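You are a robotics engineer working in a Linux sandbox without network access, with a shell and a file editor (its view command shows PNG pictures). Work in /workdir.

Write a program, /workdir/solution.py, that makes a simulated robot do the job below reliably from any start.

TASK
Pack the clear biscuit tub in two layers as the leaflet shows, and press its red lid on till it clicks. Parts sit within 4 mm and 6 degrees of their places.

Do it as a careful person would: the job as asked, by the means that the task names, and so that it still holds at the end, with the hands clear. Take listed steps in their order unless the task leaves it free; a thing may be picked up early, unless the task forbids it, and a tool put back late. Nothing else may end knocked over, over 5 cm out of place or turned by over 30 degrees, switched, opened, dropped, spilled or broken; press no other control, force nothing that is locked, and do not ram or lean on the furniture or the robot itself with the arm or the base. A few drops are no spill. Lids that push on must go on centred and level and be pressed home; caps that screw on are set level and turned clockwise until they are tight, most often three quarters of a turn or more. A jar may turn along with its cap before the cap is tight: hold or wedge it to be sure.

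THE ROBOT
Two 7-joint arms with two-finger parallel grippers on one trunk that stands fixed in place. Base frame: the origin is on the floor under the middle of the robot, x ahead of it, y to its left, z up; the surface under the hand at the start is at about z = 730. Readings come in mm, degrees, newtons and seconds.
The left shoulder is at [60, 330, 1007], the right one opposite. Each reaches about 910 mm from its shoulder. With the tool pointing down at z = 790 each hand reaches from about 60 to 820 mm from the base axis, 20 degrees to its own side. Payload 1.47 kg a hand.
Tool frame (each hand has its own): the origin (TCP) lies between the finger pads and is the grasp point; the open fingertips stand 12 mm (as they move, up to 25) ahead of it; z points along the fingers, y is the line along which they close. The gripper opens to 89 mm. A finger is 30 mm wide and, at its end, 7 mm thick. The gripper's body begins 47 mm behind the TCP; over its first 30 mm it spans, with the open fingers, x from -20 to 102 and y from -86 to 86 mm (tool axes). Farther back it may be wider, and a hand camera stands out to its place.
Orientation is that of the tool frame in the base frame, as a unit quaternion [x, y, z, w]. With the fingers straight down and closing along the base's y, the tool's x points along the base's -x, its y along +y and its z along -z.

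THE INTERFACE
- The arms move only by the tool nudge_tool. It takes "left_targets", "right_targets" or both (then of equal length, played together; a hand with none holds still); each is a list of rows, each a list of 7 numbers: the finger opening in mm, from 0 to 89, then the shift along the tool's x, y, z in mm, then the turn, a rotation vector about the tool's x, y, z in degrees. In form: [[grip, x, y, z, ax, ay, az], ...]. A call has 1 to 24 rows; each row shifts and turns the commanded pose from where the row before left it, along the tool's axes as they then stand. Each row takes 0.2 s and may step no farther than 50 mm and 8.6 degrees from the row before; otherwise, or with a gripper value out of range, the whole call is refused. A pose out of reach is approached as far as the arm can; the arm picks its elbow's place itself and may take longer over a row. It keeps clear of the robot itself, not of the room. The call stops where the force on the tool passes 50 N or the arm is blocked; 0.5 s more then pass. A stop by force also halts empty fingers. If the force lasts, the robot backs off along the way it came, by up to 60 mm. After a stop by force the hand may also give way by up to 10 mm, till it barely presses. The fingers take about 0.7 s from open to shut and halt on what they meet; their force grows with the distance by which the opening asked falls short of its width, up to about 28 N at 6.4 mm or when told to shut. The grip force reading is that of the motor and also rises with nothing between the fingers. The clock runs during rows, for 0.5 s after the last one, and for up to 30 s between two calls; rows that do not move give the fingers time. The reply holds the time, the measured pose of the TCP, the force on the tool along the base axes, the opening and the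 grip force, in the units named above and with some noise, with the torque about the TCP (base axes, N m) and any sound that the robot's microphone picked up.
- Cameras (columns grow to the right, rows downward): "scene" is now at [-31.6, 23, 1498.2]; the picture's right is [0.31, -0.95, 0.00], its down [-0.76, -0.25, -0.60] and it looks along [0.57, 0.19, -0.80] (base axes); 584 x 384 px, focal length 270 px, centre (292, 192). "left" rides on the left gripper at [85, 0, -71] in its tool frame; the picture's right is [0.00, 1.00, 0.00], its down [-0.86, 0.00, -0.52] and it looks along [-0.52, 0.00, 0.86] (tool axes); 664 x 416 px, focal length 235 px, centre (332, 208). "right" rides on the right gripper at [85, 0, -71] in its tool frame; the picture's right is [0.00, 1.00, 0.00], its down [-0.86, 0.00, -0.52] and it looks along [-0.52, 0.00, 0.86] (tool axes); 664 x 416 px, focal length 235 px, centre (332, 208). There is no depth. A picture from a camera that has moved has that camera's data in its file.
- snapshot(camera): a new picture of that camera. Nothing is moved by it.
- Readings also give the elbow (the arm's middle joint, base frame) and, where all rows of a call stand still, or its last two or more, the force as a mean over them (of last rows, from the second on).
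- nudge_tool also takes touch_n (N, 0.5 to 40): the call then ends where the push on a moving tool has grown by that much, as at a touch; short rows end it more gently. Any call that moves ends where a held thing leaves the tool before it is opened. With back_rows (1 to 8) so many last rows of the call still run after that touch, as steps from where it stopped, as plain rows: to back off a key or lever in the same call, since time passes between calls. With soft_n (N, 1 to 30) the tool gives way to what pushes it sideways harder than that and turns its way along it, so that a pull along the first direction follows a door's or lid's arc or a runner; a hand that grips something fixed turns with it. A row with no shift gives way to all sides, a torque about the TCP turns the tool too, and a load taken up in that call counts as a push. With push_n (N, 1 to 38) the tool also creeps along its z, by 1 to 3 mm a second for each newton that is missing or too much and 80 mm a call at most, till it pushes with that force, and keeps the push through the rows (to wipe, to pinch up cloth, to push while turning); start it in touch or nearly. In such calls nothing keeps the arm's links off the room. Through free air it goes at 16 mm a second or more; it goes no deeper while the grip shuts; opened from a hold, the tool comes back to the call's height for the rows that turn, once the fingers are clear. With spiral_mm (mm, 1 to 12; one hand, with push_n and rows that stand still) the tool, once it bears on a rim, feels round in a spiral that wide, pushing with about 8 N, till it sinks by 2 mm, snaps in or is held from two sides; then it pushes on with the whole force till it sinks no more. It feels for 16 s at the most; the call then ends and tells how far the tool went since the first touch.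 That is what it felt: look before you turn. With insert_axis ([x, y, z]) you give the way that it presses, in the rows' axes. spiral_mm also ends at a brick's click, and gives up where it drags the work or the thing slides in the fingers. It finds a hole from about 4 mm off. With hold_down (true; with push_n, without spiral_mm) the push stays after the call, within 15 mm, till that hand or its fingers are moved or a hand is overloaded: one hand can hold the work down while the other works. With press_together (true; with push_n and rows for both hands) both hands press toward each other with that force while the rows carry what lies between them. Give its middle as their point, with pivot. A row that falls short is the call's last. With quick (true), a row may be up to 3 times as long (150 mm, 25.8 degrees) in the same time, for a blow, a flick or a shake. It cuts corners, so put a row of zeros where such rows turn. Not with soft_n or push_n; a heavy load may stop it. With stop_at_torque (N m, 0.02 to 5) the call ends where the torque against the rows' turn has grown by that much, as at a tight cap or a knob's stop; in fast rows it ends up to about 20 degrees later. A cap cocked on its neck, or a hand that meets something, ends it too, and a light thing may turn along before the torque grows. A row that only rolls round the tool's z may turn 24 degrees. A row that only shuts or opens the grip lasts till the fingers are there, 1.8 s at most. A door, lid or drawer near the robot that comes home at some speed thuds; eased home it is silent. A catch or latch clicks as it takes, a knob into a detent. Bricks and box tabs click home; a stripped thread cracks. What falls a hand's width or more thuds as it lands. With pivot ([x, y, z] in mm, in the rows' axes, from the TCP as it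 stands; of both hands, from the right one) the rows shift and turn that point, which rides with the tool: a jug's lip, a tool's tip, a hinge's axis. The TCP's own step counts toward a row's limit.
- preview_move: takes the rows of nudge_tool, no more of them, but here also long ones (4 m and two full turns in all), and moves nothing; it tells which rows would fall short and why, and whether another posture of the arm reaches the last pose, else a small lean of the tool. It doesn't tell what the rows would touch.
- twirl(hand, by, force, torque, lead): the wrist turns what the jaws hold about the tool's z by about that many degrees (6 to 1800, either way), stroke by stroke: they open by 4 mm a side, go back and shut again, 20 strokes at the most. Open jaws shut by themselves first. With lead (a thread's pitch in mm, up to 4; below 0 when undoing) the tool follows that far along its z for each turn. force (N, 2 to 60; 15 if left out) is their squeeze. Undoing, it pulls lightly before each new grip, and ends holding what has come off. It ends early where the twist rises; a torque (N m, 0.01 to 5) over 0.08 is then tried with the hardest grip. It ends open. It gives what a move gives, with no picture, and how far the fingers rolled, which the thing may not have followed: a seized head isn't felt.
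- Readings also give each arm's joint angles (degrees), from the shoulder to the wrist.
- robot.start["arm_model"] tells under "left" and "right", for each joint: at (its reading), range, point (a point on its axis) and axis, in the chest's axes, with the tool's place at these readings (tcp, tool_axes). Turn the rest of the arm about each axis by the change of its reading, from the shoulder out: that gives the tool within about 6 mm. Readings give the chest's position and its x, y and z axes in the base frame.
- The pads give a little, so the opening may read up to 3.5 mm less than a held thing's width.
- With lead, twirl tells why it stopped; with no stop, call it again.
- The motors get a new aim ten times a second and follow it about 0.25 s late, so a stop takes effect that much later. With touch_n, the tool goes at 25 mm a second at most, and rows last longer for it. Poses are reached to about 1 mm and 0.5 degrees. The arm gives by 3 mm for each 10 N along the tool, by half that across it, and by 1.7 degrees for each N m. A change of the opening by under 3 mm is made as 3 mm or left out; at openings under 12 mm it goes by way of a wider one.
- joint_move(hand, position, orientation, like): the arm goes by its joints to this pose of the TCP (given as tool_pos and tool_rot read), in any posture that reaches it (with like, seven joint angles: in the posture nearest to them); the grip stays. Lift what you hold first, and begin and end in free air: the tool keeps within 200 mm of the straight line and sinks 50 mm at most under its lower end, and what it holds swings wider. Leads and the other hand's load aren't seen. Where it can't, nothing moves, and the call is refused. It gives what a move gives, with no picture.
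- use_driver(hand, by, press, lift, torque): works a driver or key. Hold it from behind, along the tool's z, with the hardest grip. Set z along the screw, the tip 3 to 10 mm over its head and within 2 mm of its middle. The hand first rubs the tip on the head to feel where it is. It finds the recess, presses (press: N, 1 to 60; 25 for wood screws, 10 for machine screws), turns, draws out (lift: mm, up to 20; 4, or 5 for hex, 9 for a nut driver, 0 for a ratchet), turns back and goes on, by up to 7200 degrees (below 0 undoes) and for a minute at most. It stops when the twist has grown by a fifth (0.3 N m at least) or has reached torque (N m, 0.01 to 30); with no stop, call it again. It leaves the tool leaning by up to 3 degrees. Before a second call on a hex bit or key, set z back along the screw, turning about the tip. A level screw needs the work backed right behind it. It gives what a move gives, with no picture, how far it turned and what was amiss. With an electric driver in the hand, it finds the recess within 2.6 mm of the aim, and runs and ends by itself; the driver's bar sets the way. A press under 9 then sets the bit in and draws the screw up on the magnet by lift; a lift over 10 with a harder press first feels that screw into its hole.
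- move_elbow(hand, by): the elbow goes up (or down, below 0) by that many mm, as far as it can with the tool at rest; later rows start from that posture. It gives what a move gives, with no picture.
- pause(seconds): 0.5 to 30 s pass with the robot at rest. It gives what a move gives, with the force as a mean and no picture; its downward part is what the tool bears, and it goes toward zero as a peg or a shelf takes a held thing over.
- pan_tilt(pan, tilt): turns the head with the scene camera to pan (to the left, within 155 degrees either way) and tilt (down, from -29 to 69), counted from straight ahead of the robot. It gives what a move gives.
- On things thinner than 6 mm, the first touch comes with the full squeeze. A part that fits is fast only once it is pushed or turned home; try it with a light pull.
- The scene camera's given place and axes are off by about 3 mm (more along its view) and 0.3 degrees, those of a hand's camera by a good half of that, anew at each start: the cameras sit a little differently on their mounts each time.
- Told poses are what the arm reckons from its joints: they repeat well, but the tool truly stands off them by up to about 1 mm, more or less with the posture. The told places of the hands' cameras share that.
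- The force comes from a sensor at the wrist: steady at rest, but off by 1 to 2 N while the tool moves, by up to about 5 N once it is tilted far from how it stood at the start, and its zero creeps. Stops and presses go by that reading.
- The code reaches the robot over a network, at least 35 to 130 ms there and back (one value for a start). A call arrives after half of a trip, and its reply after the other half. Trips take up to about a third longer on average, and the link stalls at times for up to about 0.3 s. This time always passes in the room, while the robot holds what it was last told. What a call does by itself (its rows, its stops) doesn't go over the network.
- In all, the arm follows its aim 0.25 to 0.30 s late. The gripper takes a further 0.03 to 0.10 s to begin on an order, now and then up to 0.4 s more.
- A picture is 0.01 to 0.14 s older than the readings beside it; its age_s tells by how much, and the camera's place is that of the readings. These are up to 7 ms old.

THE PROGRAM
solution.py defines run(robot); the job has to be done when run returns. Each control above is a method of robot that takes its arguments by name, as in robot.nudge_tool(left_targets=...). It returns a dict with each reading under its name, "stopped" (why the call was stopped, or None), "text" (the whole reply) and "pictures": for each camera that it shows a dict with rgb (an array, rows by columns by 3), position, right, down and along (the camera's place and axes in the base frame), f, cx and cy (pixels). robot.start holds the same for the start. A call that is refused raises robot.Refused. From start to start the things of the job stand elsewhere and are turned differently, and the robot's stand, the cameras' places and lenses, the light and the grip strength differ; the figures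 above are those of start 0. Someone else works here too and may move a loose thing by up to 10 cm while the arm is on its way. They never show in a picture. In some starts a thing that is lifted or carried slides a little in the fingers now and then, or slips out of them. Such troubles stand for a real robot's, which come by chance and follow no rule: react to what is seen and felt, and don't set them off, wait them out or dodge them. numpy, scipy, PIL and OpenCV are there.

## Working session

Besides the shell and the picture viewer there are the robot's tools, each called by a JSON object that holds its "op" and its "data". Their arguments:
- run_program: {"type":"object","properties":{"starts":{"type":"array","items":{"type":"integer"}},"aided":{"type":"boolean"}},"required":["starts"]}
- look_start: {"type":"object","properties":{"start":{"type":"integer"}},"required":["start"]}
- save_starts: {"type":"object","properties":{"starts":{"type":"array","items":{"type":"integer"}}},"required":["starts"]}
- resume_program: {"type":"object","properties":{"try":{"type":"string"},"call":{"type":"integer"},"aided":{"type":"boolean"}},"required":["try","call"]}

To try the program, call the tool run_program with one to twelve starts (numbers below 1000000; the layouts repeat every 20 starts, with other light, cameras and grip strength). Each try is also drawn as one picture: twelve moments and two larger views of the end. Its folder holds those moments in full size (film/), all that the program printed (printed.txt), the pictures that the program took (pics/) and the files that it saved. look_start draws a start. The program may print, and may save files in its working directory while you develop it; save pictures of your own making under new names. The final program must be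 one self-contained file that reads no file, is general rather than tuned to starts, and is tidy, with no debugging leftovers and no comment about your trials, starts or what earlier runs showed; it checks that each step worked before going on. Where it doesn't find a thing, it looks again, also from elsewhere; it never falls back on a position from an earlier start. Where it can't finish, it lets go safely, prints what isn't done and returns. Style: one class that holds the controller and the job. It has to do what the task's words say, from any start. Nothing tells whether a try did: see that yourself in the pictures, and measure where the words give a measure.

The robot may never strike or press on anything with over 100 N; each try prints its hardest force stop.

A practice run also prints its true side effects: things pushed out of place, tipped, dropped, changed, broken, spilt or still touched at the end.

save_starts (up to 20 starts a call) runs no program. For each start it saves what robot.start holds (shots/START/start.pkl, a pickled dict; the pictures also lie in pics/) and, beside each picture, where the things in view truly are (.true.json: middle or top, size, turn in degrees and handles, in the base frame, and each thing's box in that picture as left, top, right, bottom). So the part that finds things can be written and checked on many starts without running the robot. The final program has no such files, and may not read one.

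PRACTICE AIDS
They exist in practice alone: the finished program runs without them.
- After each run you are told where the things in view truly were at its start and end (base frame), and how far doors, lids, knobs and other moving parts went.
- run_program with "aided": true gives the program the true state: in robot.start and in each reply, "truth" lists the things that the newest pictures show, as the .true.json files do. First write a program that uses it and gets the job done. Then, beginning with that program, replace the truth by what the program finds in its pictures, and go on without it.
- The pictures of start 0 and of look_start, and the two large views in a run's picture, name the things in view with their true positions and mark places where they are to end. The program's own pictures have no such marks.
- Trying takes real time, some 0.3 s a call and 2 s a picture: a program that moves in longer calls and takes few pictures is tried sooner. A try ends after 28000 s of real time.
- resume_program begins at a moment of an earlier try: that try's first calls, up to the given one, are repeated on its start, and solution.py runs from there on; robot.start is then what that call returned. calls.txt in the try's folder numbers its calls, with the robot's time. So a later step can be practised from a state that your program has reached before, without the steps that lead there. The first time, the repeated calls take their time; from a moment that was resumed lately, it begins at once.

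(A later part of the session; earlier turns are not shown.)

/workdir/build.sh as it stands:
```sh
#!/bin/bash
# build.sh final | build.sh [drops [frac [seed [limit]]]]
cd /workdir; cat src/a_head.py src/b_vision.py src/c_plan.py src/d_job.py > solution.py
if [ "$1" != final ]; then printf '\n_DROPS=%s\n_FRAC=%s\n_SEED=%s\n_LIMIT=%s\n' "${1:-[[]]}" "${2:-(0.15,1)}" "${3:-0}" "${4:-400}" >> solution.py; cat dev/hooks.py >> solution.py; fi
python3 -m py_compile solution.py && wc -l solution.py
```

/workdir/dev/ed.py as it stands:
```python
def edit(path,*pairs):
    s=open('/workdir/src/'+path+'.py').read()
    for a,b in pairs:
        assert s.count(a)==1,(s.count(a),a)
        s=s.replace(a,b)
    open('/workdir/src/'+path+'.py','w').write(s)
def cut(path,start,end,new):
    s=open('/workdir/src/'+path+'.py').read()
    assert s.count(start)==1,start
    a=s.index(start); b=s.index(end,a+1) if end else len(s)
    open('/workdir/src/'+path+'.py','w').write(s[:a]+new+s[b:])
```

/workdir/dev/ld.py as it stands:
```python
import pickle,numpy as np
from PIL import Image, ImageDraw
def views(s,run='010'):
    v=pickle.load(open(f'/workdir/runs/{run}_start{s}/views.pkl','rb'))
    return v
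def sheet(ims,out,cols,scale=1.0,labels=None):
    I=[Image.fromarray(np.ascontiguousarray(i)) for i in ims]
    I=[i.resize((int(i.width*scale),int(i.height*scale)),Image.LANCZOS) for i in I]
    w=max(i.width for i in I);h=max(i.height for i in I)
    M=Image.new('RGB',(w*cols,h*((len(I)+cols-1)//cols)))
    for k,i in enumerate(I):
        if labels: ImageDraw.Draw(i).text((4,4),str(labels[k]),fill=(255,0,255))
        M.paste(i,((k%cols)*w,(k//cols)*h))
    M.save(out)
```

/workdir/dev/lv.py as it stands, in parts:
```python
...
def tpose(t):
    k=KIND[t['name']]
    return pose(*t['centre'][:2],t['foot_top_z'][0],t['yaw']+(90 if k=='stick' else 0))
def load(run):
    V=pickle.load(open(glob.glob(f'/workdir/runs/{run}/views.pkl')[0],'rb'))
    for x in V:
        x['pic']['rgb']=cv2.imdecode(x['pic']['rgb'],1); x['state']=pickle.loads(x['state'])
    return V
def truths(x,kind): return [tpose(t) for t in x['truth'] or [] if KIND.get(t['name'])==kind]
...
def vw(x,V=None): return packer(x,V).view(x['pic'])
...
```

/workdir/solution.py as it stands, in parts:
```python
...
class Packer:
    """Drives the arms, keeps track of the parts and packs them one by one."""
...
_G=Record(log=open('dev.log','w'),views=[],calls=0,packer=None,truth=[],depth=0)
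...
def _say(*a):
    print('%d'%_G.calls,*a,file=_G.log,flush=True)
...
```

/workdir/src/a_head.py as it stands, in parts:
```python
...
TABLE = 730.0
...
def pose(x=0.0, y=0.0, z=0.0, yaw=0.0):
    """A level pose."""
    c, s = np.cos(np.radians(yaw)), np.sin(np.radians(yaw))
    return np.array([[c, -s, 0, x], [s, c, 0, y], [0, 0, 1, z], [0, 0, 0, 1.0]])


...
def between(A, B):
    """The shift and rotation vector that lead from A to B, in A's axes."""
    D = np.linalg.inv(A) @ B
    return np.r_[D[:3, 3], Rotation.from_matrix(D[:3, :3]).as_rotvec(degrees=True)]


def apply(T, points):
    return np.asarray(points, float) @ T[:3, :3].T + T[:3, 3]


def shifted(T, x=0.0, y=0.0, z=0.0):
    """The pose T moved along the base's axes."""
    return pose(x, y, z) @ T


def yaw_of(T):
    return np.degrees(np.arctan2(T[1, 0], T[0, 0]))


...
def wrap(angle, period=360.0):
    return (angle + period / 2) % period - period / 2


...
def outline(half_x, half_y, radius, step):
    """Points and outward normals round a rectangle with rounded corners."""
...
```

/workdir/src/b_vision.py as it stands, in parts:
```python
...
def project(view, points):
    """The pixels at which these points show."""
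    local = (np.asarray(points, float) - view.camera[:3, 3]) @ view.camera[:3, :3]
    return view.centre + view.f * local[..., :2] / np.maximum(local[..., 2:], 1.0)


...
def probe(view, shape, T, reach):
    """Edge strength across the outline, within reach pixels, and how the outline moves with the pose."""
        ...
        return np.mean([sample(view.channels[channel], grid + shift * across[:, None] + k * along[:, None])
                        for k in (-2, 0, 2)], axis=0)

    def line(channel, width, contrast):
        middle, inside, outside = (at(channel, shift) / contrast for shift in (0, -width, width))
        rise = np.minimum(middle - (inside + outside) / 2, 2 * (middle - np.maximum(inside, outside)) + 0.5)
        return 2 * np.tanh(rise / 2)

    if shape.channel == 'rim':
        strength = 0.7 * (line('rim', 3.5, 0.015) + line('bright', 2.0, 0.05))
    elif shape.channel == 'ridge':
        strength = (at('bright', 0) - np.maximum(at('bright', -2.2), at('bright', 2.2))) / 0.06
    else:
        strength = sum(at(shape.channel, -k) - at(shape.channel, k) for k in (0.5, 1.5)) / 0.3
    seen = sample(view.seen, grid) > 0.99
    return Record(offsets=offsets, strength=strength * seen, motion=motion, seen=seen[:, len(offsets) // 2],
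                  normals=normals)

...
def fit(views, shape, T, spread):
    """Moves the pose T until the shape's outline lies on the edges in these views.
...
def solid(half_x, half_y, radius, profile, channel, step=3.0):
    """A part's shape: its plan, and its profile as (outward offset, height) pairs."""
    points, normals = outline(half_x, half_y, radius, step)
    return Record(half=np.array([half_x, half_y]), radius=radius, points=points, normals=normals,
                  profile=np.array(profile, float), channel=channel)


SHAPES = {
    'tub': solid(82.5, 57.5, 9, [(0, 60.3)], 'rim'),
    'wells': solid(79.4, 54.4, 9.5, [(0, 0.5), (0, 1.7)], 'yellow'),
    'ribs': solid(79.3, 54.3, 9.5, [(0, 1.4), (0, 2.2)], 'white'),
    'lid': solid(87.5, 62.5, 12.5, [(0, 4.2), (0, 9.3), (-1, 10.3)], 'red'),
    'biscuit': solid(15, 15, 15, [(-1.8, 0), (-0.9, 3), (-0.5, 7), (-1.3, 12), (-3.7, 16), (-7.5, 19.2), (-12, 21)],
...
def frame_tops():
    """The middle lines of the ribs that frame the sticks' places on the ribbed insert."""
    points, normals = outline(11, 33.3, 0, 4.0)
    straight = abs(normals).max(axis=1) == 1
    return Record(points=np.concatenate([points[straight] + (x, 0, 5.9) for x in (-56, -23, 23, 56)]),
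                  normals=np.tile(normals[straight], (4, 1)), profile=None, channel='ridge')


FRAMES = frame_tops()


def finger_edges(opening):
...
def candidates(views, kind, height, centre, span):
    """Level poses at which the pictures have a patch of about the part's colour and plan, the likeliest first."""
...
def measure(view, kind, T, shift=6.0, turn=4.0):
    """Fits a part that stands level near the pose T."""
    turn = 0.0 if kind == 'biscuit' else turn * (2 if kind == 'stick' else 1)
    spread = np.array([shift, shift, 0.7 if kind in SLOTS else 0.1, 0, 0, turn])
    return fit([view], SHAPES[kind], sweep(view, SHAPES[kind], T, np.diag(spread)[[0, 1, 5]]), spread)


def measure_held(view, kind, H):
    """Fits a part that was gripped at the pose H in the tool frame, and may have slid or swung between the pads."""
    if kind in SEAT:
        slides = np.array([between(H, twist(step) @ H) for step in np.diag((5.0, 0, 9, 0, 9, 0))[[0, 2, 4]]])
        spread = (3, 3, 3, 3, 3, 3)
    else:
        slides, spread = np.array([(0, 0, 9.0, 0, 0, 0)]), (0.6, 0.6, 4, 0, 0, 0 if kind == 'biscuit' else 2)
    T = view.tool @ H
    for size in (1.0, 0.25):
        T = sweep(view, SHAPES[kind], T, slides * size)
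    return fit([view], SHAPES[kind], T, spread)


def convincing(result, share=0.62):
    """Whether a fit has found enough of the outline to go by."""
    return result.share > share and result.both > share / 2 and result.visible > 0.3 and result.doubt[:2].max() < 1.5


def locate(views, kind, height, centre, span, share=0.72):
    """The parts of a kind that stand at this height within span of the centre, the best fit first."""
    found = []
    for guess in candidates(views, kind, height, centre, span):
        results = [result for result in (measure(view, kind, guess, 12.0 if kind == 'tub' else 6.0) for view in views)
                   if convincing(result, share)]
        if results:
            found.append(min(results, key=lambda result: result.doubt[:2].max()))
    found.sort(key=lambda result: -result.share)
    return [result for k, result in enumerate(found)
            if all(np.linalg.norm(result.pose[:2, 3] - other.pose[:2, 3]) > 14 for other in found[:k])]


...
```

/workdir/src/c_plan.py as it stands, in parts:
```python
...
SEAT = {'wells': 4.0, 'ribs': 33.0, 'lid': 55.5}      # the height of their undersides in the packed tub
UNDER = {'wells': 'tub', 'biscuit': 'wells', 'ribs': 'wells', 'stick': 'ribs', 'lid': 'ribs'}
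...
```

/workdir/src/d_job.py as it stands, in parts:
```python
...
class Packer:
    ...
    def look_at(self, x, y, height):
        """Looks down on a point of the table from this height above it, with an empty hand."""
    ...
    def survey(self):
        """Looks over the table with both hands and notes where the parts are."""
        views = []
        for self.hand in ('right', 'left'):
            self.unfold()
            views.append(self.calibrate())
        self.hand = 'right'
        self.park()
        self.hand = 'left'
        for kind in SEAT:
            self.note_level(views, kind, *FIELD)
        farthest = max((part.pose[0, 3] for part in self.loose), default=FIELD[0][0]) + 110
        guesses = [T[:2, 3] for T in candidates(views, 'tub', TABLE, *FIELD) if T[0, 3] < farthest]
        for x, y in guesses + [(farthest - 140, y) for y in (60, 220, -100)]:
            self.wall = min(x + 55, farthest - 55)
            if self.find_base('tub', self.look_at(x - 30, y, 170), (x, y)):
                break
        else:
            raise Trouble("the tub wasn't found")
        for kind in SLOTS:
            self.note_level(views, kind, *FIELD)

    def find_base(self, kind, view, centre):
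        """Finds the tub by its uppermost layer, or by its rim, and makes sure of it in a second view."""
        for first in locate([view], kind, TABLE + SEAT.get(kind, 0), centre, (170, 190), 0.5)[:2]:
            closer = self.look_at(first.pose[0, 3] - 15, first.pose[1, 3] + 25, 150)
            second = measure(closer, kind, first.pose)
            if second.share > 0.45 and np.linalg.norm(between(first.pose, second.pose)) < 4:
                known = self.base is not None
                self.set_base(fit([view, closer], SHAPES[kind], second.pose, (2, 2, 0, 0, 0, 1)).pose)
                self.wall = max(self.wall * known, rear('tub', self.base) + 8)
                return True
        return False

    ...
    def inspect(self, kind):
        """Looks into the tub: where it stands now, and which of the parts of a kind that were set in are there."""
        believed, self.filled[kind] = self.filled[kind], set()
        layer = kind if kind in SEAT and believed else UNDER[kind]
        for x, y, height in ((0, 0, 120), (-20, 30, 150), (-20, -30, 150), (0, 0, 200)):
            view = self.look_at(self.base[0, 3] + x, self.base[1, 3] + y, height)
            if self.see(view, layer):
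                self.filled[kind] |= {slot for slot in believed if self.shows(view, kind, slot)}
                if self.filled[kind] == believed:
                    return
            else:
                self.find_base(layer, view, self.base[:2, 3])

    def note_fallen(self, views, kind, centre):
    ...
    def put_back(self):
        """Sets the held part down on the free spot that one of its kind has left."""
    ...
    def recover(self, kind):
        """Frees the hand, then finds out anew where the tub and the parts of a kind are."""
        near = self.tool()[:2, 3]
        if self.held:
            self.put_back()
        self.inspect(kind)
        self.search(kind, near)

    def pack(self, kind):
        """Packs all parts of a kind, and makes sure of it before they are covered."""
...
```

```bash
cd /workdir && cat > /tmp/v.py <<'EOF'
exec(open('/workdir/dev/lv.py').read().split("if __name__")[0])
V=load('032_start401')
ims=[]
for i in (2,3):
    x=V[i]; v=vw(x,V); T=truths(x,'tub')[0]
    c=project(v,apply(T,[(0,0,35)]))[0].astype(int)
    sc=3
    im=cv2.resize(x['pic']['rgb'],None,fx=sc,fy=sc,interpolation=cv2.INTER_CUBIC); raw=im.copy()
    for X,col in ((T,(255,0,0)),(pose(548.9,8.4,730,86.4),(0,0,255))):
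        for p in project(v,apply(X,SHAPES['tub'].points+(0,0,60.3))): cv2.circle(im,tuple(int(q) for q in (p+0.5)*sc),1,col,-1)
    s=np.s_[max(c[1]-80,0)*sc:(c[1]+80)*sc,(c[0]-120)*sc:(c[0]+120)*sc]
    raw=np.clip((raw[s].astype(float)-90)*2.2,0,255).astype(np.uint8)
    ims.append(np.concatenate([raw[::-1,::-1],im[s][::-1,::-1]],1))
cv2.imwrite('/tmp/m.png',np.concatenate(ims)[...,::-1])
EOF
python3 /tmp/v.py
```

```text
(no output)
```

View /tmp/m.png

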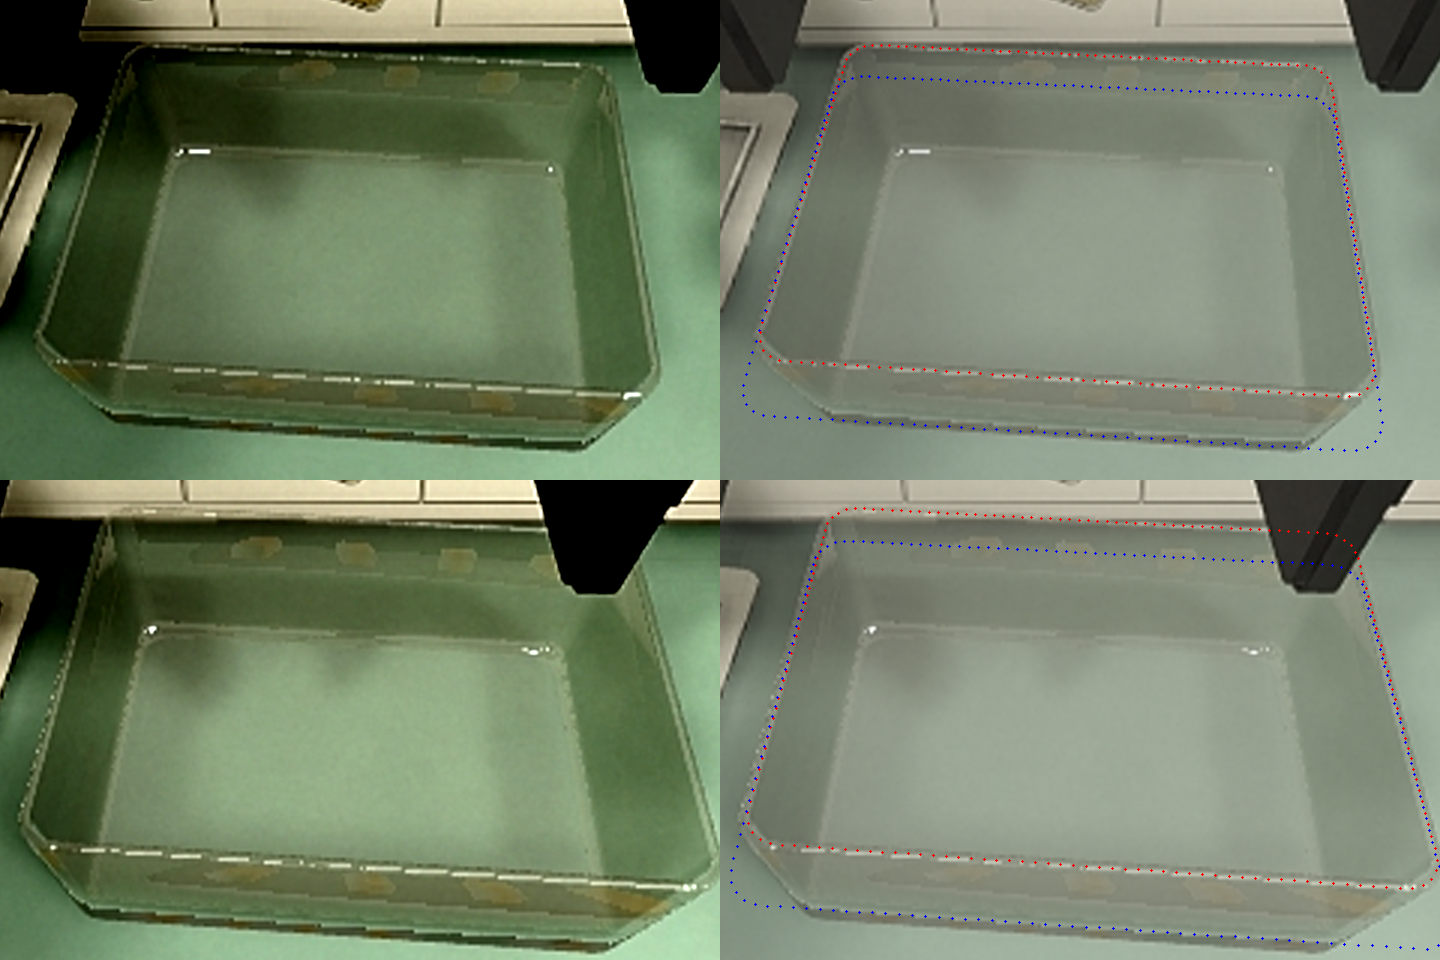

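```bash
cd /workdir && cat > dev/tubset.py <<'EOF'
# collect the first views of the empty tub from all dev runs
exec(open('/workdir/dev/lv.py').read().split("if __name__")[0])
import os,re
truth={}
out=[]
for d in sorted(glob.glob('/workdir/runs/0*_start*')):
    if not os.path.exists(d+'/views.pkl'): continue
    try: V=pickle.load(open(d+'/views.pkl','rb'))
    except Exception as e: continue
    s=int(d.split('start')[1]); keep=[]
    for i,x in enumerate(V[:12]):
        if 'state' not in x or 'where' not in x: break
        try: st=pickle.loads(x['state'])
        except Exception: break
        x['state']=st
        t=[t for t in x['truth'] or [] if t['name']=='biscuit tub']
        if t and i<3: truth.setdefault(s%20,tpose(t[0]))
        if 'survey' in x['where'] and 'look_at' in x['where'] or 'aim' in x['where'] and st['held'] and st['held'].kind=='wells':
            x['T']=tpose(t[0]) if t else None; x['run']=os.path.basename(d); x['start']=s; x['i']=i; keep.append(x)
    out+=keep
for x in out:
    if x['T'] is None: x['T']=truth.get(x['start']%20); x['guess']=True
pickle.dump(out,open('/workdir/dev/tubset.pkl','wb'))
print(len(out),len({x['start'] for x in out}),len(truth))
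from collections import Counter
print(Counter(tuple(x['where'][:4]) for x in out))
EOF
python3 dev/tubset.py; nproc
```

```text
231 55 20
Counter({('snap', 'look', 'look_at', 'survey'): 79, ('snap', 'look', 'look_at', 'find_base'): 79, ('snap', 'look', 'aim', 'put'): 73})
2
```

```bash
cd /workdir && cat > dev/tubtest.py <<'EOF'
exec(open('/workdir/dev/lv.py').read().split("if __name__")[0])
D=pickle.load(open('/workdir/dev/tubset.pkl','rb'))
for x in D: x['pic']['rgb']=cv2.imdecode(x['pic']['rgb'],1)
def first(x): return x['where'][2]=='look_at' and x['where'][3]=='survey'
def err(T,X): return np.r_[(T-X)[:2,3],wrap(yaw_of(T)-yaw_of(X),180)]
EOF
cat > /tmp/t.py <<'EOF'
exec(open('/workdir/dev/tubtest.py').read())
seen=set()
for x in D:
    if not first(x) or x['start'] in seen: continue
    seen.add(x['start'])
    v=vw(x); X=x['T']
    c=candidates([v],'tub',TABLE,x['tool'][:2,3]+(30,0),(170,190))
    r0=measure(v,'tub',X,3,2); 
    alt=max((measure(v,'tub',shifted(X,dx,dy),3,2) for dx,dy in ((-20,0),(-15,0),(-10,0),(10,0),(15,0),(0,10),(0,-10))),key=lambda r:r.share*(np.linalg.norm(err(r.pose,X)[:2])>4))
    print(x['start'],'cand',[tuple(err(T,X).round().astype(int).tolist()) for T in c[:2]],'true %.2f/%.2f'%(r0.share,r0.both),'alt %.2f/%.2f'%(alt.share,alt.both),err(alt.pose,X)[:2].round())
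EOF
python3 /tmp/t.py
```

```text
11 cand [(0, -1, -1), (18, -25, -88)] true 0.74/0.64 alt 0.48/0.33 [-15.   1.]
12 cand [(-2, -1, -1), (19, 29, 89)] true 0.67/0.45 alt 0.51/0.50 [-12.  -3.]
14 cand [(1, 0, 0), (19, 30, -90)] true 0.79/0.73 alt 0.67/0.66 [-11.  -2.]
15 cand [(0, 2, -1), (24, 26, 89)] true 0.88/0.84 alt 0.66/0.51 [-13.  -0.]
16 cand [(-2, 2, 1), (19, -25, -89)] true 0.89/0.82 alt 0.75/0.73 [-14.   2.]
17 cand [(0, 0, 0), (-9, 30, 0)] true 0.89/0.84 alt 0.72/0.60 [-11.  -3.]
0 cand [(0, -1, 1), (28, 23, 88)] true 0.91/0.85 alt 0.64/0.49 [-7.  1.]
18 cand [(-1, 1, 0), (14, -23, -90)] true 0.77/0.65 alt 0.64/0.58 [-13.  -1.]
3 cand [(26, -22, -88), (-1, 2, -1)] true 0.71/0.52 alt 0.54/0.48 [-12.  -0.]
8 cand [(-2, 2, -2), (22, -22, -89)] true 0.62/0.37 alt 0.44/0.34 [-13.   3.]
101 cand [(0, 2, 1), (69, -4, 1)] true 0.90/0.85 alt 0.75/0.72 [-13.   2.]
102 cand [(0, 0, 0), (24, 27, -90)] true 0.98/0.98 alt 0.80/0.66 [-7. -1.]
104 cand [(-2, 0, 0), (28, -15, -87)] true 0.87/0.80 alt 0.74/0.73 [-12.  -2.]
106 cand [(1, 3, 1), (28, -18, -89)] true 0.90/0.88 alt 0.67/0.45 [-11.  -0.]
107 cand [(2, 0, -1), (26, 27, -88)] true 0.68/0.59 alt 0.54/0.52 [-11.   0.]
109 cand [(0, -1, 1), (27, -22, -89)] true 0.75/0.59 alt 0.52/0.50 [-13.  -1.]
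110 cand [(0, 0, 1), (27, -21, -89)] true 0.87/0.80 alt 0.65/0.53 [-15.  -1.]
111 cand [(-3, 1, 2), (18, -26, -88)] true 0.76/0.68 alt 0.66/0.51 [ 1. 14.]
113 cand [(-1, 1, -1), (5, 25, 89)] true 0.66/0.50 alt 0.44/0.39 [-17.  -1.]
116 cand [(-1, -1, 1), (20, -28, -89)] true 0.91/0.84 alt 0.73/0.69 [-13.   1.]
119 cand [(24, 59, -88), (0, 2, -1)] true 0.72/0.63 alt 0.66/0.61 [-13.   0.]
125 cand [(0, 0, -1), (20, 27, 89)] true 0.85/0.75 alt 0.73/0.72 [-12.  -2.]
1 cand [(-2, -1, 1), (70, -4, 1)] true 0.86/0.86 alt 0.73/0.65 [-13.   1.]
2 cand [(0, 0, 0), (24, -21, -87)] true 0.63/0.46 alt 0.60/0.56 [-13.  -1.]
4 cand [(-2, 1, 0), (16, 31, -90)] true 0.93/0.87 alt 0.75/0.65 [-11.  -3.]
6 cand [(0, 1, 1), (28, -17, -86)] true 0.89/0.86 alt 0.70/0.63 [-11.  -2.]
7 cand [(-2, 0, -1), (22, -24, -88)] true 0.82/0.73 alt 0.65/0.59 [-13.   0.]
9 cand [(0, 1, 1), (27, -23, -89)] true 0.66/0.47 alt 0.56/0.43 [-13.  -1.]
200 cand [(27, 24, 88), (0, 27, 1)] true 0.75/0.59 alt 0.59/0.54 [-8.  1.]
203 cand [(-2, 1, -1), (25, -23, 89)] true 0.72/0.51 alt 0.57/0.45 [-12.  -0.]
208 cand [(-3, 2, 1), (21, -25, -89)] true 0.64/0.38 alt 0.51/0.38 [-14.   1.]
212 cand [(0, 0, -1), (18, 26, 89)] true 0.91/0.85 alt 0.72/0.66 [-12.  -4.]
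214 cand [(2, 2, 0), (20, 28, 87)] true 0.76/0.65 alt 0.65/0.62 [-11.  -2.]
215 cand [(0, 0, -1), (24, 27, 89)] true 0.82/0.77 alt 0.63/0.51 [-13.  -0.]
217 cand [(-1, 1, 0), (-10, 31, 0)] true 0.91/0.88 alt 0.79/0.75 [-12.  -3.]
218 cand [(-1, 1, 0), (26, -20, -87)] true 0.73/0.58 alt 0.56/0.52 [-13.  -0.]
230 cand [(0, 0, 1), (21, 27, -89)] true 0.65/0.40 alt 0.48/0.36 [-13.  -2.]
231 cand [(0, 0, 2), (6, -24, -88)] true 0.69/0.55 alt 0.51/0.51 [-17.   1.]
233 cand [(-3, -1, -1), (21, 26, 89)] true 0.54/0.27 alt 0.44/0.25 [-18.  -2.]
245 cand [(0, -1, -1), (27, -19, -88)] true 0.84/0.75 alt 0.64/0.56 [-11.  -1.]
301 cand [(-1, 2, 1), (71, -4, 1)] true 0.60/0.39 alt 0.39/0.10 [ -2. -12.]
302 cand [(-1, 1, 0), (26, -23, -90)] true 0.90/0.85 alt 0.54/0.25 [-7. -0.]
304 cand [(-1, 2, 0), (17, 32, -90)] true 0.92/0.88 alt 0.74/0.67 [-10.  -2.]
306 cand [(1, 1, 1), (28, -17, -86)] true 0.84/0.76 alt 0.70/0.70 [-12.  -2.]
307 cand [(-1, 0, -1), (11, 24, 89)] true 0.80/0.74 alt 0.65/0.54 [-13.  -0.]
309 cand [(0, 2, 1), (27, -22, -89)] true 0.70/0.51 alt 0.57/0.46 [-13.  -1.]
310 cand [(0, 0, 1), (27, -21, -89)] true 0.92/0.86 alt 0.77/0.73 [-12.  -1.]
313 cand [(-2, 1, -1), (19, 25, 86)] true 0.52/0.26 alt 0.40/0.08 [-1. -7.]
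316 cand [(-2, 2, 1), (22, -25, -89)] true 0.90/0.83 alt 0.75/0.73 [-13.   2.]
319 cand [(24, 60, -88), (24, 27, -88)] true 0.72/0.58 alt 0.54/0.45 [-13.   1.]
19 cand [(25, 56, -88), (1, 2, -1)] true 0.84/0.83 alt 0.62/0.39 [-13.   0.]
5 cand [(0, 0, -1), (21, 26, 89)] true 0.89/0.81 alt 0.74/0.71 [-12.  -2.]
13 cand [(-2, 0, -1), (19, 24, 86)] true 0.62/0.41 alt 0.41/0.08 [-1. -9.]
10 cand [(-3, -2, 1), (21, 25, 88)] true 0.91/0.84 alt 0.75/0.74 [-13.  -2.]
401 cand [(0, 2, 1), (72, -4, 1)] true 0.92/0.88 alt 0.77/0.72 [-13.   1.]
```

```bash
cd /workdir && cat > /tmp/t.py <<'EOF'
exec(open('/workdir/dev/tubtest.py').read())
# mean edge strength across a floor ring, per side, for several ring models
seen=set(); prof={}
for x in D:
    if not first(x) or x['start'] in seen: continue
    seen.add(x['start'])
    v=vw(x); T=measure(v,'tub',x['T'],3,2).pose
    T=pose(*T[:3,3],wrap(yaw_of(T)+90,180)-90)
    for ch in ('rim','ridge'):
        p,n=outline(80,55,7,3.0)
        S=Record(points=p+(0,0,3),normals=n,profile=None,channel=ch)
        e=probe(v,S,T,5); nb=n@T[:3,:3].T
        for name,m in (('far',nb[:,0]>0.9),('near',nb[:,0]<-0.9),('left',nb[:,1]>0.9),('right',nb[:,1]<-0.9)):
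            prof.setdefault((ch,name),[]).append(e.strength[m&e.seen].mean(axis=0)[::2])
np.set_printoptions(precision=1)
print(e.offsets[::2])
for k,a in prof.items(): print(k,np.nanmean(a,axis=0),'\n   min',np.nanpercentile(a,10,axis=0))
EOF
python3 /tmp/t.py 2>&1 | grep -v Warn
```

```text
[-5.  -4.5 -4.  -3.5 -3.  -2.5 -2.  -1.5 -1.  -0.5  0.   0.5  1.   1.5  2.   2.5  3.   3.5  4.   4.5  5. ]
('rim', 'far') [-0.7 -0.8 -0.8 -0.9 -0.9 -0.8 -0.5 -0.1  0.3  0.5  0.7  0.8  0.7  0.4 -0.2 -1.1 -1.7 -2.  -2.1 -1.8 -1.3] 
   min [-0.9 -1.  -1.1 -1.3 -1.3 -1.2 -0.9 -0.4 -0.   0.1  0.3  0.4  0.3 -0.1 -0.8 -1.6 -2.  -2.2 -2.2 -2.1 -1.7]
('rim', 'near') [-1.1 -0.9 -0.8 -1.  -1.5 -2.2 -2.2 -1.5 -0.5  0.2  0.7  0.3 -0.4 -0.4 -0.4 -0.4 -0.5 -0.9 -1.  -0.8 -0.9] 
   min [-1.5 -1.3 -1.3 -1.5 -2.  -2.6 -2.5 -2.  -1.2 -0.2  0.1 -0.3 -0.6 -0.6 -0.5 -0.5 -0.8 -1.5 -1.6 -1.3 -1.2]
('rim', 'left') [-0.5 -0.6 -0.6 -0.4 -0.1  0.3  0.7  1.   1.   0.6 -0.1 -0.8 -1.5 -2.  -2.3 -2.3 -2.1 -1.9 -1.5 -1.2 -0.8] 
   min [-0.7 -0.8 -0.9 -0.8 -0.4  0.   0.4  0.7  0.5  0.  -0.8 -1.5 -2.1 -2.4 -2.5 -2.5 -2.4 -2.2 -1.9 -1.6 -1.2]
('rim', 'right') [-0.3 -0.4 -0.4 -0.3 -0.1  0.2  0.5  0.8  0.9  0.9  0.5 -0.3 -1.1 -1.8 -2.2 -2.3 -2.2 -2.  -1.6 -1.3 -1. ] 
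   min [-0.6 -0.6 -0.7 -0.6 -0.5 -0.3  0.2  0.6  0.7  0.3 -0.3 -1.3 -1.9 -2.3 -2.4 -2.5 -2.5 -2.3 -2.  -1.6 -1.2]
('ridge', 'far') [-0.2 -0.2 -0.3 -0.5 -0.9 -1.1 -0.7 -0.3  0.1  0.5  0.5  0.1 -0.2 -0.7 -1.1 -1.3 -1.5 -1.8 -1.6 -1.1 -0.6] 
   min [-0.3 -0.3 -0.5 -1.  -1.7 -2.  -1.3 -0.6 -0.4 -0.4 -0.2 -0.3 -0.7 -1.8 -2.3 -1.9 -1.9 -2.1 -2.  -1.4 -1. ]
('ridge', 'near') [-0.2 -0.   0.1 -0.1 -0.7 -1.2 -0.9 -0.3  0.4  1.1  1.1 -0.2 -2.1 -3.9 -4.9 -5.  -4.1 -2.4 -0.9 -0.2 -0.1] 
   min [-0.3 -0.2 -0.2 -0.4 -1.  -1.8 -1.4 -0.7  0.   0.6  0.3 -0.9 -3.1 -5.1 -6.2 -6.3 -5.1 -3.7 -1.9 -0.7 -0.2]
('ridge', 'left') [-0.1 -0.2 -0.3 -0.3 -0.2 -0.1  0.1  0.2  0.1 -0.2 -0.6 -1.1 -1.6 -1.9 -1.8 -1.6 -1.3 -0.9 -0.6 -0.4 -0.3] 
   min [-0.2 -0.3 -0.4 -0.4 -0.3 -0.2 -0.1 -0.  -0.2 -0.6 -1.  -1.7 -2.1 -2.2 -2.2 -2.  -1.6 -1.3 -0.9 -0.6 -0.5]
('ridge', 'right') [-0.1 -0.2 -0.3 -0.3 -0.2 -0.1  0.   0.2  0.2  0.1 -0.1 -0.4 -0.8 -1.2 -1.4 -1.5 -1.3 -1.  -0.6 -0.3 -0.2] 
   min [-0.2 -0.3 -0.5 -0.5 -0.4 -0.3 -0.1  0.  -0.  -0.2 -0.4 -0.8 -1.2 -1.5 -1.7 -1.8 -1.6 -1.4 -1.  -0.6 -0.3]
```

```bash
cd /workdir && cat > /tmp/t.py <<'EOF'
exec(open('/workdir/dev/tubtest.py').read())
import time
p,n=outline(79.2,55.2,7,3.0)
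FLOOR=Record(points=p+(0,0,3),normals=n,profile=None,channel='rim')
seen=set(); R=[]
t0=time.time()
for k,x in enumerate(D):
    if not first(x) or x['start'] in seen: continue
    seen.add(x['start']); row=[]
    for y in (x,D[k+1]):
        v=vw(y); X=y['T']
        rs=[measure(v,'tub',shifted(X,dx+1.5,dy-1.5),6,4) for dx,dy in product((-20,-10,0,10),(-10,0,10))]
        fl=[fit([v],FLOOR,r.pose,(0.3,0.3,0,0,0,0.1)).share for r in rs]
        ok=np.array([np.linalg.norm(err(r.pose,X)[:2])<4 for r in rs]); sh=np.array([r.share for r in rs]); fl=np.array(fl)
        row+=[(sh*ok).max(),(sh*~ok).max(),(fl*ok).max(),(fl*~ok).max(),((sh+fl)*ok).max(),((sh+fl)*~ok).max()]
    R.append([x['start']]+row)
R=np.array(R); print(time.time()-t0)
for o in (1,7):
    for j,nm in enumerate(('rim','floor','sum')):
        g=R[:,o+2*j]-R[:,o+2*j+1]; i=np.argsort(g)[:4]
        print(o,nm,'true min %.2f med %.2f'%(R[:,o+2*j].min(),np.median(R[:,o+2*j])),'alt max %.2f'%R[:,o+2*j+1].max(),'gap med %.2f'%np.median(g),g[i],R[i,0])
EOF
python3 /tmp/t.py 2>&1 | grep -v Warn
```

```text
57.28914761543274
1 rim true min 0.52 med 0.82 alt max 0.80 gap med 0.15 [-0.    0.06  0.09  0.1 ] [  2. 119. 230. 301.]
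1 floor true min 0.43 med 0.73 alt max 0.63 gap med 0.32 [0.08 0.11 0.12 0.13] [212. 302. 102.  10.]
1 sum true min 0.95 med 1.54 alt max 1.16 gap med 0.57 [0.29 0.42 0.43 0.44] [301. 111.   2.  11.]
7 rim true min 0.65 med 0.87 alt max 0.78 gap med 0.18 [-0.04 -0.03 -0.02  0.01] [245. 208. 230. 313.]
7 floor true min 0.37 med 0.66 alt max 0.60 gap med 0.22 [-0.03  0.03  0.08  0.09] [ 19. 111. 116.   5.]
7 sum true min 1.07 med 1.54 alt max 1.20 gap med 0.50 [0.27 0.28 0.29 0.3 ] [ 13. 230. 111. 313.]
```

```bash
cd /workdir && cat > /tmp/e4.py <<'EOF'
exec(open('/workdir/dev/ed.py').read())
edit('b_vision',
('''FRAMES = frame_tops()
''','''FRAMES = frame_tops()
FLOOR = solid(79.2, 55.2, 7, [(0, 3)], 'floor')       # the line along which the tub's floor meets its walls
'''),
("""    if shape.channel == 'rim':
        strength""","""    if shape.channel in ('rim', 'floor'):
        strength"""),
('''def measure_held(view, kind, H):
''','''def measure_roughly_known(view, kind, T):
    """Fits a part whose pose is only guessed.

    Through its clear walls the empty tub shows lines that pass for its rim, so its floor counts as much as its rim.
    """
    if kind != 'tub':
        return measure(view, kind, T)
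    results = [measure(view, kind, shifted(T, x, y)) for x, y in product((-10, 0, 10), repeat=2)]
    for result in results:
        result.share = (result.share + fit([view], FLOOR, result.pose, (0.3, 0.3, 0, 0, 0, 0.1)).share) / 2
    return max(results, key=lambda result: result.share)


def measure_held(view, kind, H):
'''),
('''        results = [result for result in (measure(view, kind, guess, 12.0 if kind == 'tub' else 6.0) for view in views)
                   if convincing(result, share)]
''','''        results = [measure_roughly_known(view, kind, guess) for view in views]
        results = [result for result in results if convincing(result, share)]
'''))
EOF
python3 /tmp/e4.py; cat > /tmp/t.py <<'EOF'
exec(open('/workdir/dev/tubtest.py').read())
import time,sys
t0=time.time()
for k,x in enumerate(D):
    if not first(x) or k%2!=int(sys.argv[1]): continue
    v=vw(x); X=x['T']
    R=locate([v],'tub',TABLE,x['tool'][:2,3]+(30,0),(170,190),0.3)
    ok=[np.linalg.norm(err(r.pose,X))<4 for r in R]
    v2=vw(D[k+1]); s=measure_roughly_known(v2,'tub',R[0].pose)
    alt=[r for r,o in zip(R,ok) if not o][:1]
    a2=[measure_roughly_known(v2,'tub',r.pose) for r in alt]
    print(x['start'],ok[0],'%.2f/%.2f'%(R[0].share,R[0].both),'2nd %.2f d %.1f'%(s.share,np.linalg.norm(between(R[0].pose,s.pose))),'| alt',*['%.2f %.2f d %.0f'%(r.share,q.share,np.linalg.norm(between(r.pose,q.pose))) for r,q in zip(alt,a2)])
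print(time.time()-t0)
EOF
(python3 /tmp/t.py 0 > /tmp/o0 &  python3 /tmp/t.py 1 > /tmp/o1; wait); cat /tmp/o0 /tmp/o1 | sort -k3 | awk 'NR<=14 || /False/'; echo; cat /tmp/o0 /tmp/o1 | sort -k10 -r | head -6; echo;  cat /tmp/o0 /tmp/o1 | grep True | sort -k5 | head -4; echo; cat /tmp/o0 /tmp/o1 | grep True | sort -k7 -n -r | head -4; cat /tmp/o0 /tmp/o1 | wc -l
```

```text
217.91499376296997
240.7368175983429
313 True 0.47/0.26 2nd 0.54 d 0.3 | alt 0.32 0.26 d 8
13 True 0.55/0.41 2nd 0.54 d 0.3 | alt 0.31 0.26 d 1
301 True 0.58/0.39 2nd 0.56 d 0.3 | alt 0.46 0.37 d 5
113 True 0.61/0.50 2nd 0.57 d 0.2 | alt
8 True 0.63/0.36 2nd 0.62 d 1.1 | alt 0.43 0.40 d 0
233 True 0.64/0.27 2nd 0.60 d 0.4 | alt 0.41 0.30 d 9
231 True 0.64/0.55 2nd 0.58 d 0.2 | alt 0.36 0.27 d 0
107 True 0.64/0.59 2nd 0.70 d 0.6 | alt 0.43 0.43 d 3
8 True 0.65/0.37 2nd 0.60 d 0.9 | alt 0.41 0.40 d 0
3 True 0.65/0.43 2nd 0.76 d 0.3 | alt 0.42 0.42 d 0
111 True 0.66/0.67 2nd 0.58 d 0.4 | alt 0.40 0.35 d 0
111 True 0.66/0.68 2nd 0.55 d 0.4 | alt 0.38 0.35 d 1

116 True 0.83/0.84 2nd 0.77 d 0.4 | alt 0.59 0.41 d 1
310 True 0.88/0.86 2nd 0.86 d 0.1 | alt 0.53 0.49 d 3
200 True 0.77/0.59 2nd 0.76 d 0.6 | alt 0.53 0.46 d 4
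101 True 0.80/0.83 2nd 0.80 d 0.7 | alt 0.53 0.43 d 5
16 True 0.91/0.83 2nd 0.86 d 0.7 | alt 0.53 0.43 d 1
1 True 0.84/0.84 2nd 0.81 d 0.4 | alt 0.52 0.42 d 4

11 True 0.69/0.69 2nd 0.49 d 0.4 | alt 0.40 0.31 d 1
11 True 0.69/0.71 2nd 0.52 d 0.4 | alt 0.40 0.33 d 0
13 True 0.55/0.41 2nd 0.54 d 0.3 | alt 0.31 0.26 d 1
313 True 0.47/0.26 2nd 0.54 d 0.3 | alt 0.32 0.26 d 8

319 True 0.72/0.58 2nd 0.74 d 1.2 | alt 0.51 0.48 d 4
8 True 0.63/0.36 2nd 0.62 d 1.1 | alt 0.43 0.40 d 0
9 True 0.69/0.42 2nd 0.77 d 1.0 | alt 0.43 0.37 d 0
8 True 0.65/0.37 2nd 0.60 d 0.9 | alt 0.41 0.40 d 0
81
```

```bash
cd /workdir && sed -i 's/measure_roughly_known/measure_guess/g' src/b_vision.py && cat > /tmp/e5.py <<'EOF'
exec(open('/workdir/dev/ed.py').read())
edit('d_job',
('''        for first in locate([view], kind, TABLE + SEAT.get(kind, 0), centre, (170, 190), 0.5)[:2]:
''','''        for first in locate([view], kind, TABLE + SEAT.get(kind, 0), centre, (170, 190), 0.42)[:2]:
'''),
('''            second = measure(closer, kind, first.pose)
            if second.share > 0.45 and''','''            second = measure_guess(closer, kind, first.pose)
            if second.share > 0.42 and'''),
('''            if self.find_base('tub', self.look_at(x - 30, y, 170), (x, y)):
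''','''            if self.find_base('tub', x, y):
'''),
('''    def find_base(self, kind, view, centre):
        """Finds the tub by its uppermost layer, or by its rim, and makes sure of it in a second view."""
        for first in locate([view], kind, TABLE + SEAT.get(kind, 0), centre, (170, 190), 0.42)[:2]:
''','''    def find_base(self, kind, x, y):
        """Finds the tub near a point, bare or by its uppermost layer, and makes sure of it in a second view."""
        view = self.look_at(x - 30, y, 170)
        for first in locate([view], kind, TABLE + SEAT.get(kind, 0), (x, y), (170, 190), 0.42)[:2]:
'''),
('''                self.find_base(layer, view, self.base[:2, 3])
''','''                self.find_base(layer, self.base[0, 3] + x, self.base[1, 3] + 2 * y)
'''),
('''        if self.held:
            self.put_back()
        self.inspect(kind)
''','''        if self.held:
            self.put_back()
            if UNDER[kind] == 'tub':
                self.find_base('tub', *self.base[:2, 3])
        self.inspect(kind)
'''))
EOF
python3 /tmp/e5.py; grep -n "def inspect" -A14 src/d_job.py; grep -l "tub isn't where" runs/*/printed.txt | head -20
```

```text
341:    def inspect(self, kind):
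342-        """Looks into the tub: where it stands now, and which of the parts of a kind that were set in are there."""
343-        believed, self.filled[kind] = self.filled[kind], set()
344-        layer = kind if kind in SEAT and believed else UNDER[kind]
345-        for x, y, height in ((0, 0, 120), (-20, 30, 150), (-20, -30, 150), (0, 0, 200)):
346-            view = self.look_at(self.base[0, 3] + x, self.base[1, 3] + y, height)
347-            if self.see(view, layer):
348-                self.filled[kind] |= {slot for slot in believed if self.shows(view, kind, slot)}
349-                if self.filled[kind] == believed:
350-                    return
351-            else:
352-                self.find_base(layer, self.base[0, 3] + x, self.base[1, 3] + 2 * y)
353-
354-    def note_fallen(self, views, kind, centre):
355-        """Notes a part that has fallen near the centre, however it lies."""
runs/025_start4/printed.txt
runs/026_start230/printed.txt
runs/028_start1/printed.txt
```

```bash
cd /workdir && ./build.sh "[[]]" "(0.3,1)" 3 150; cat >> solution.py <<'EOF'
_aim=Packer.aim
def _aim2(self,place):
    if not hasattr(_G,'moves'): _G.moves={'wells',str(_G.rng.choice(['biscuit','ribs','stick','lid']))}
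    if self.held.kind in _G.moves:
        _G.moves.remove(self.held.kind)
        a=_G.rng.uniform(60,300); d=_G.rng.uniform(20,100); s=(d*np.cos(np.radians(a)),d*np.sin(np.radians(a)))
        if self.held.kind=='wells' and _G.rng.random()<0.5: s=(-12,0)
        self.base=shifted(self.base,*s)@pose(yaw=_G.rng.uniform(-15,15)*(s!=(-12,0))); _say('BASE OFF',self.held.kind,np.array(s)); print('OFF',self.held.kind,np.array(s),end=' ')
    _aim(self,place)
Packer.aim=_aim2
EOF
python3 -m py_compile solution.py
```

```text
1520 solution.py
```

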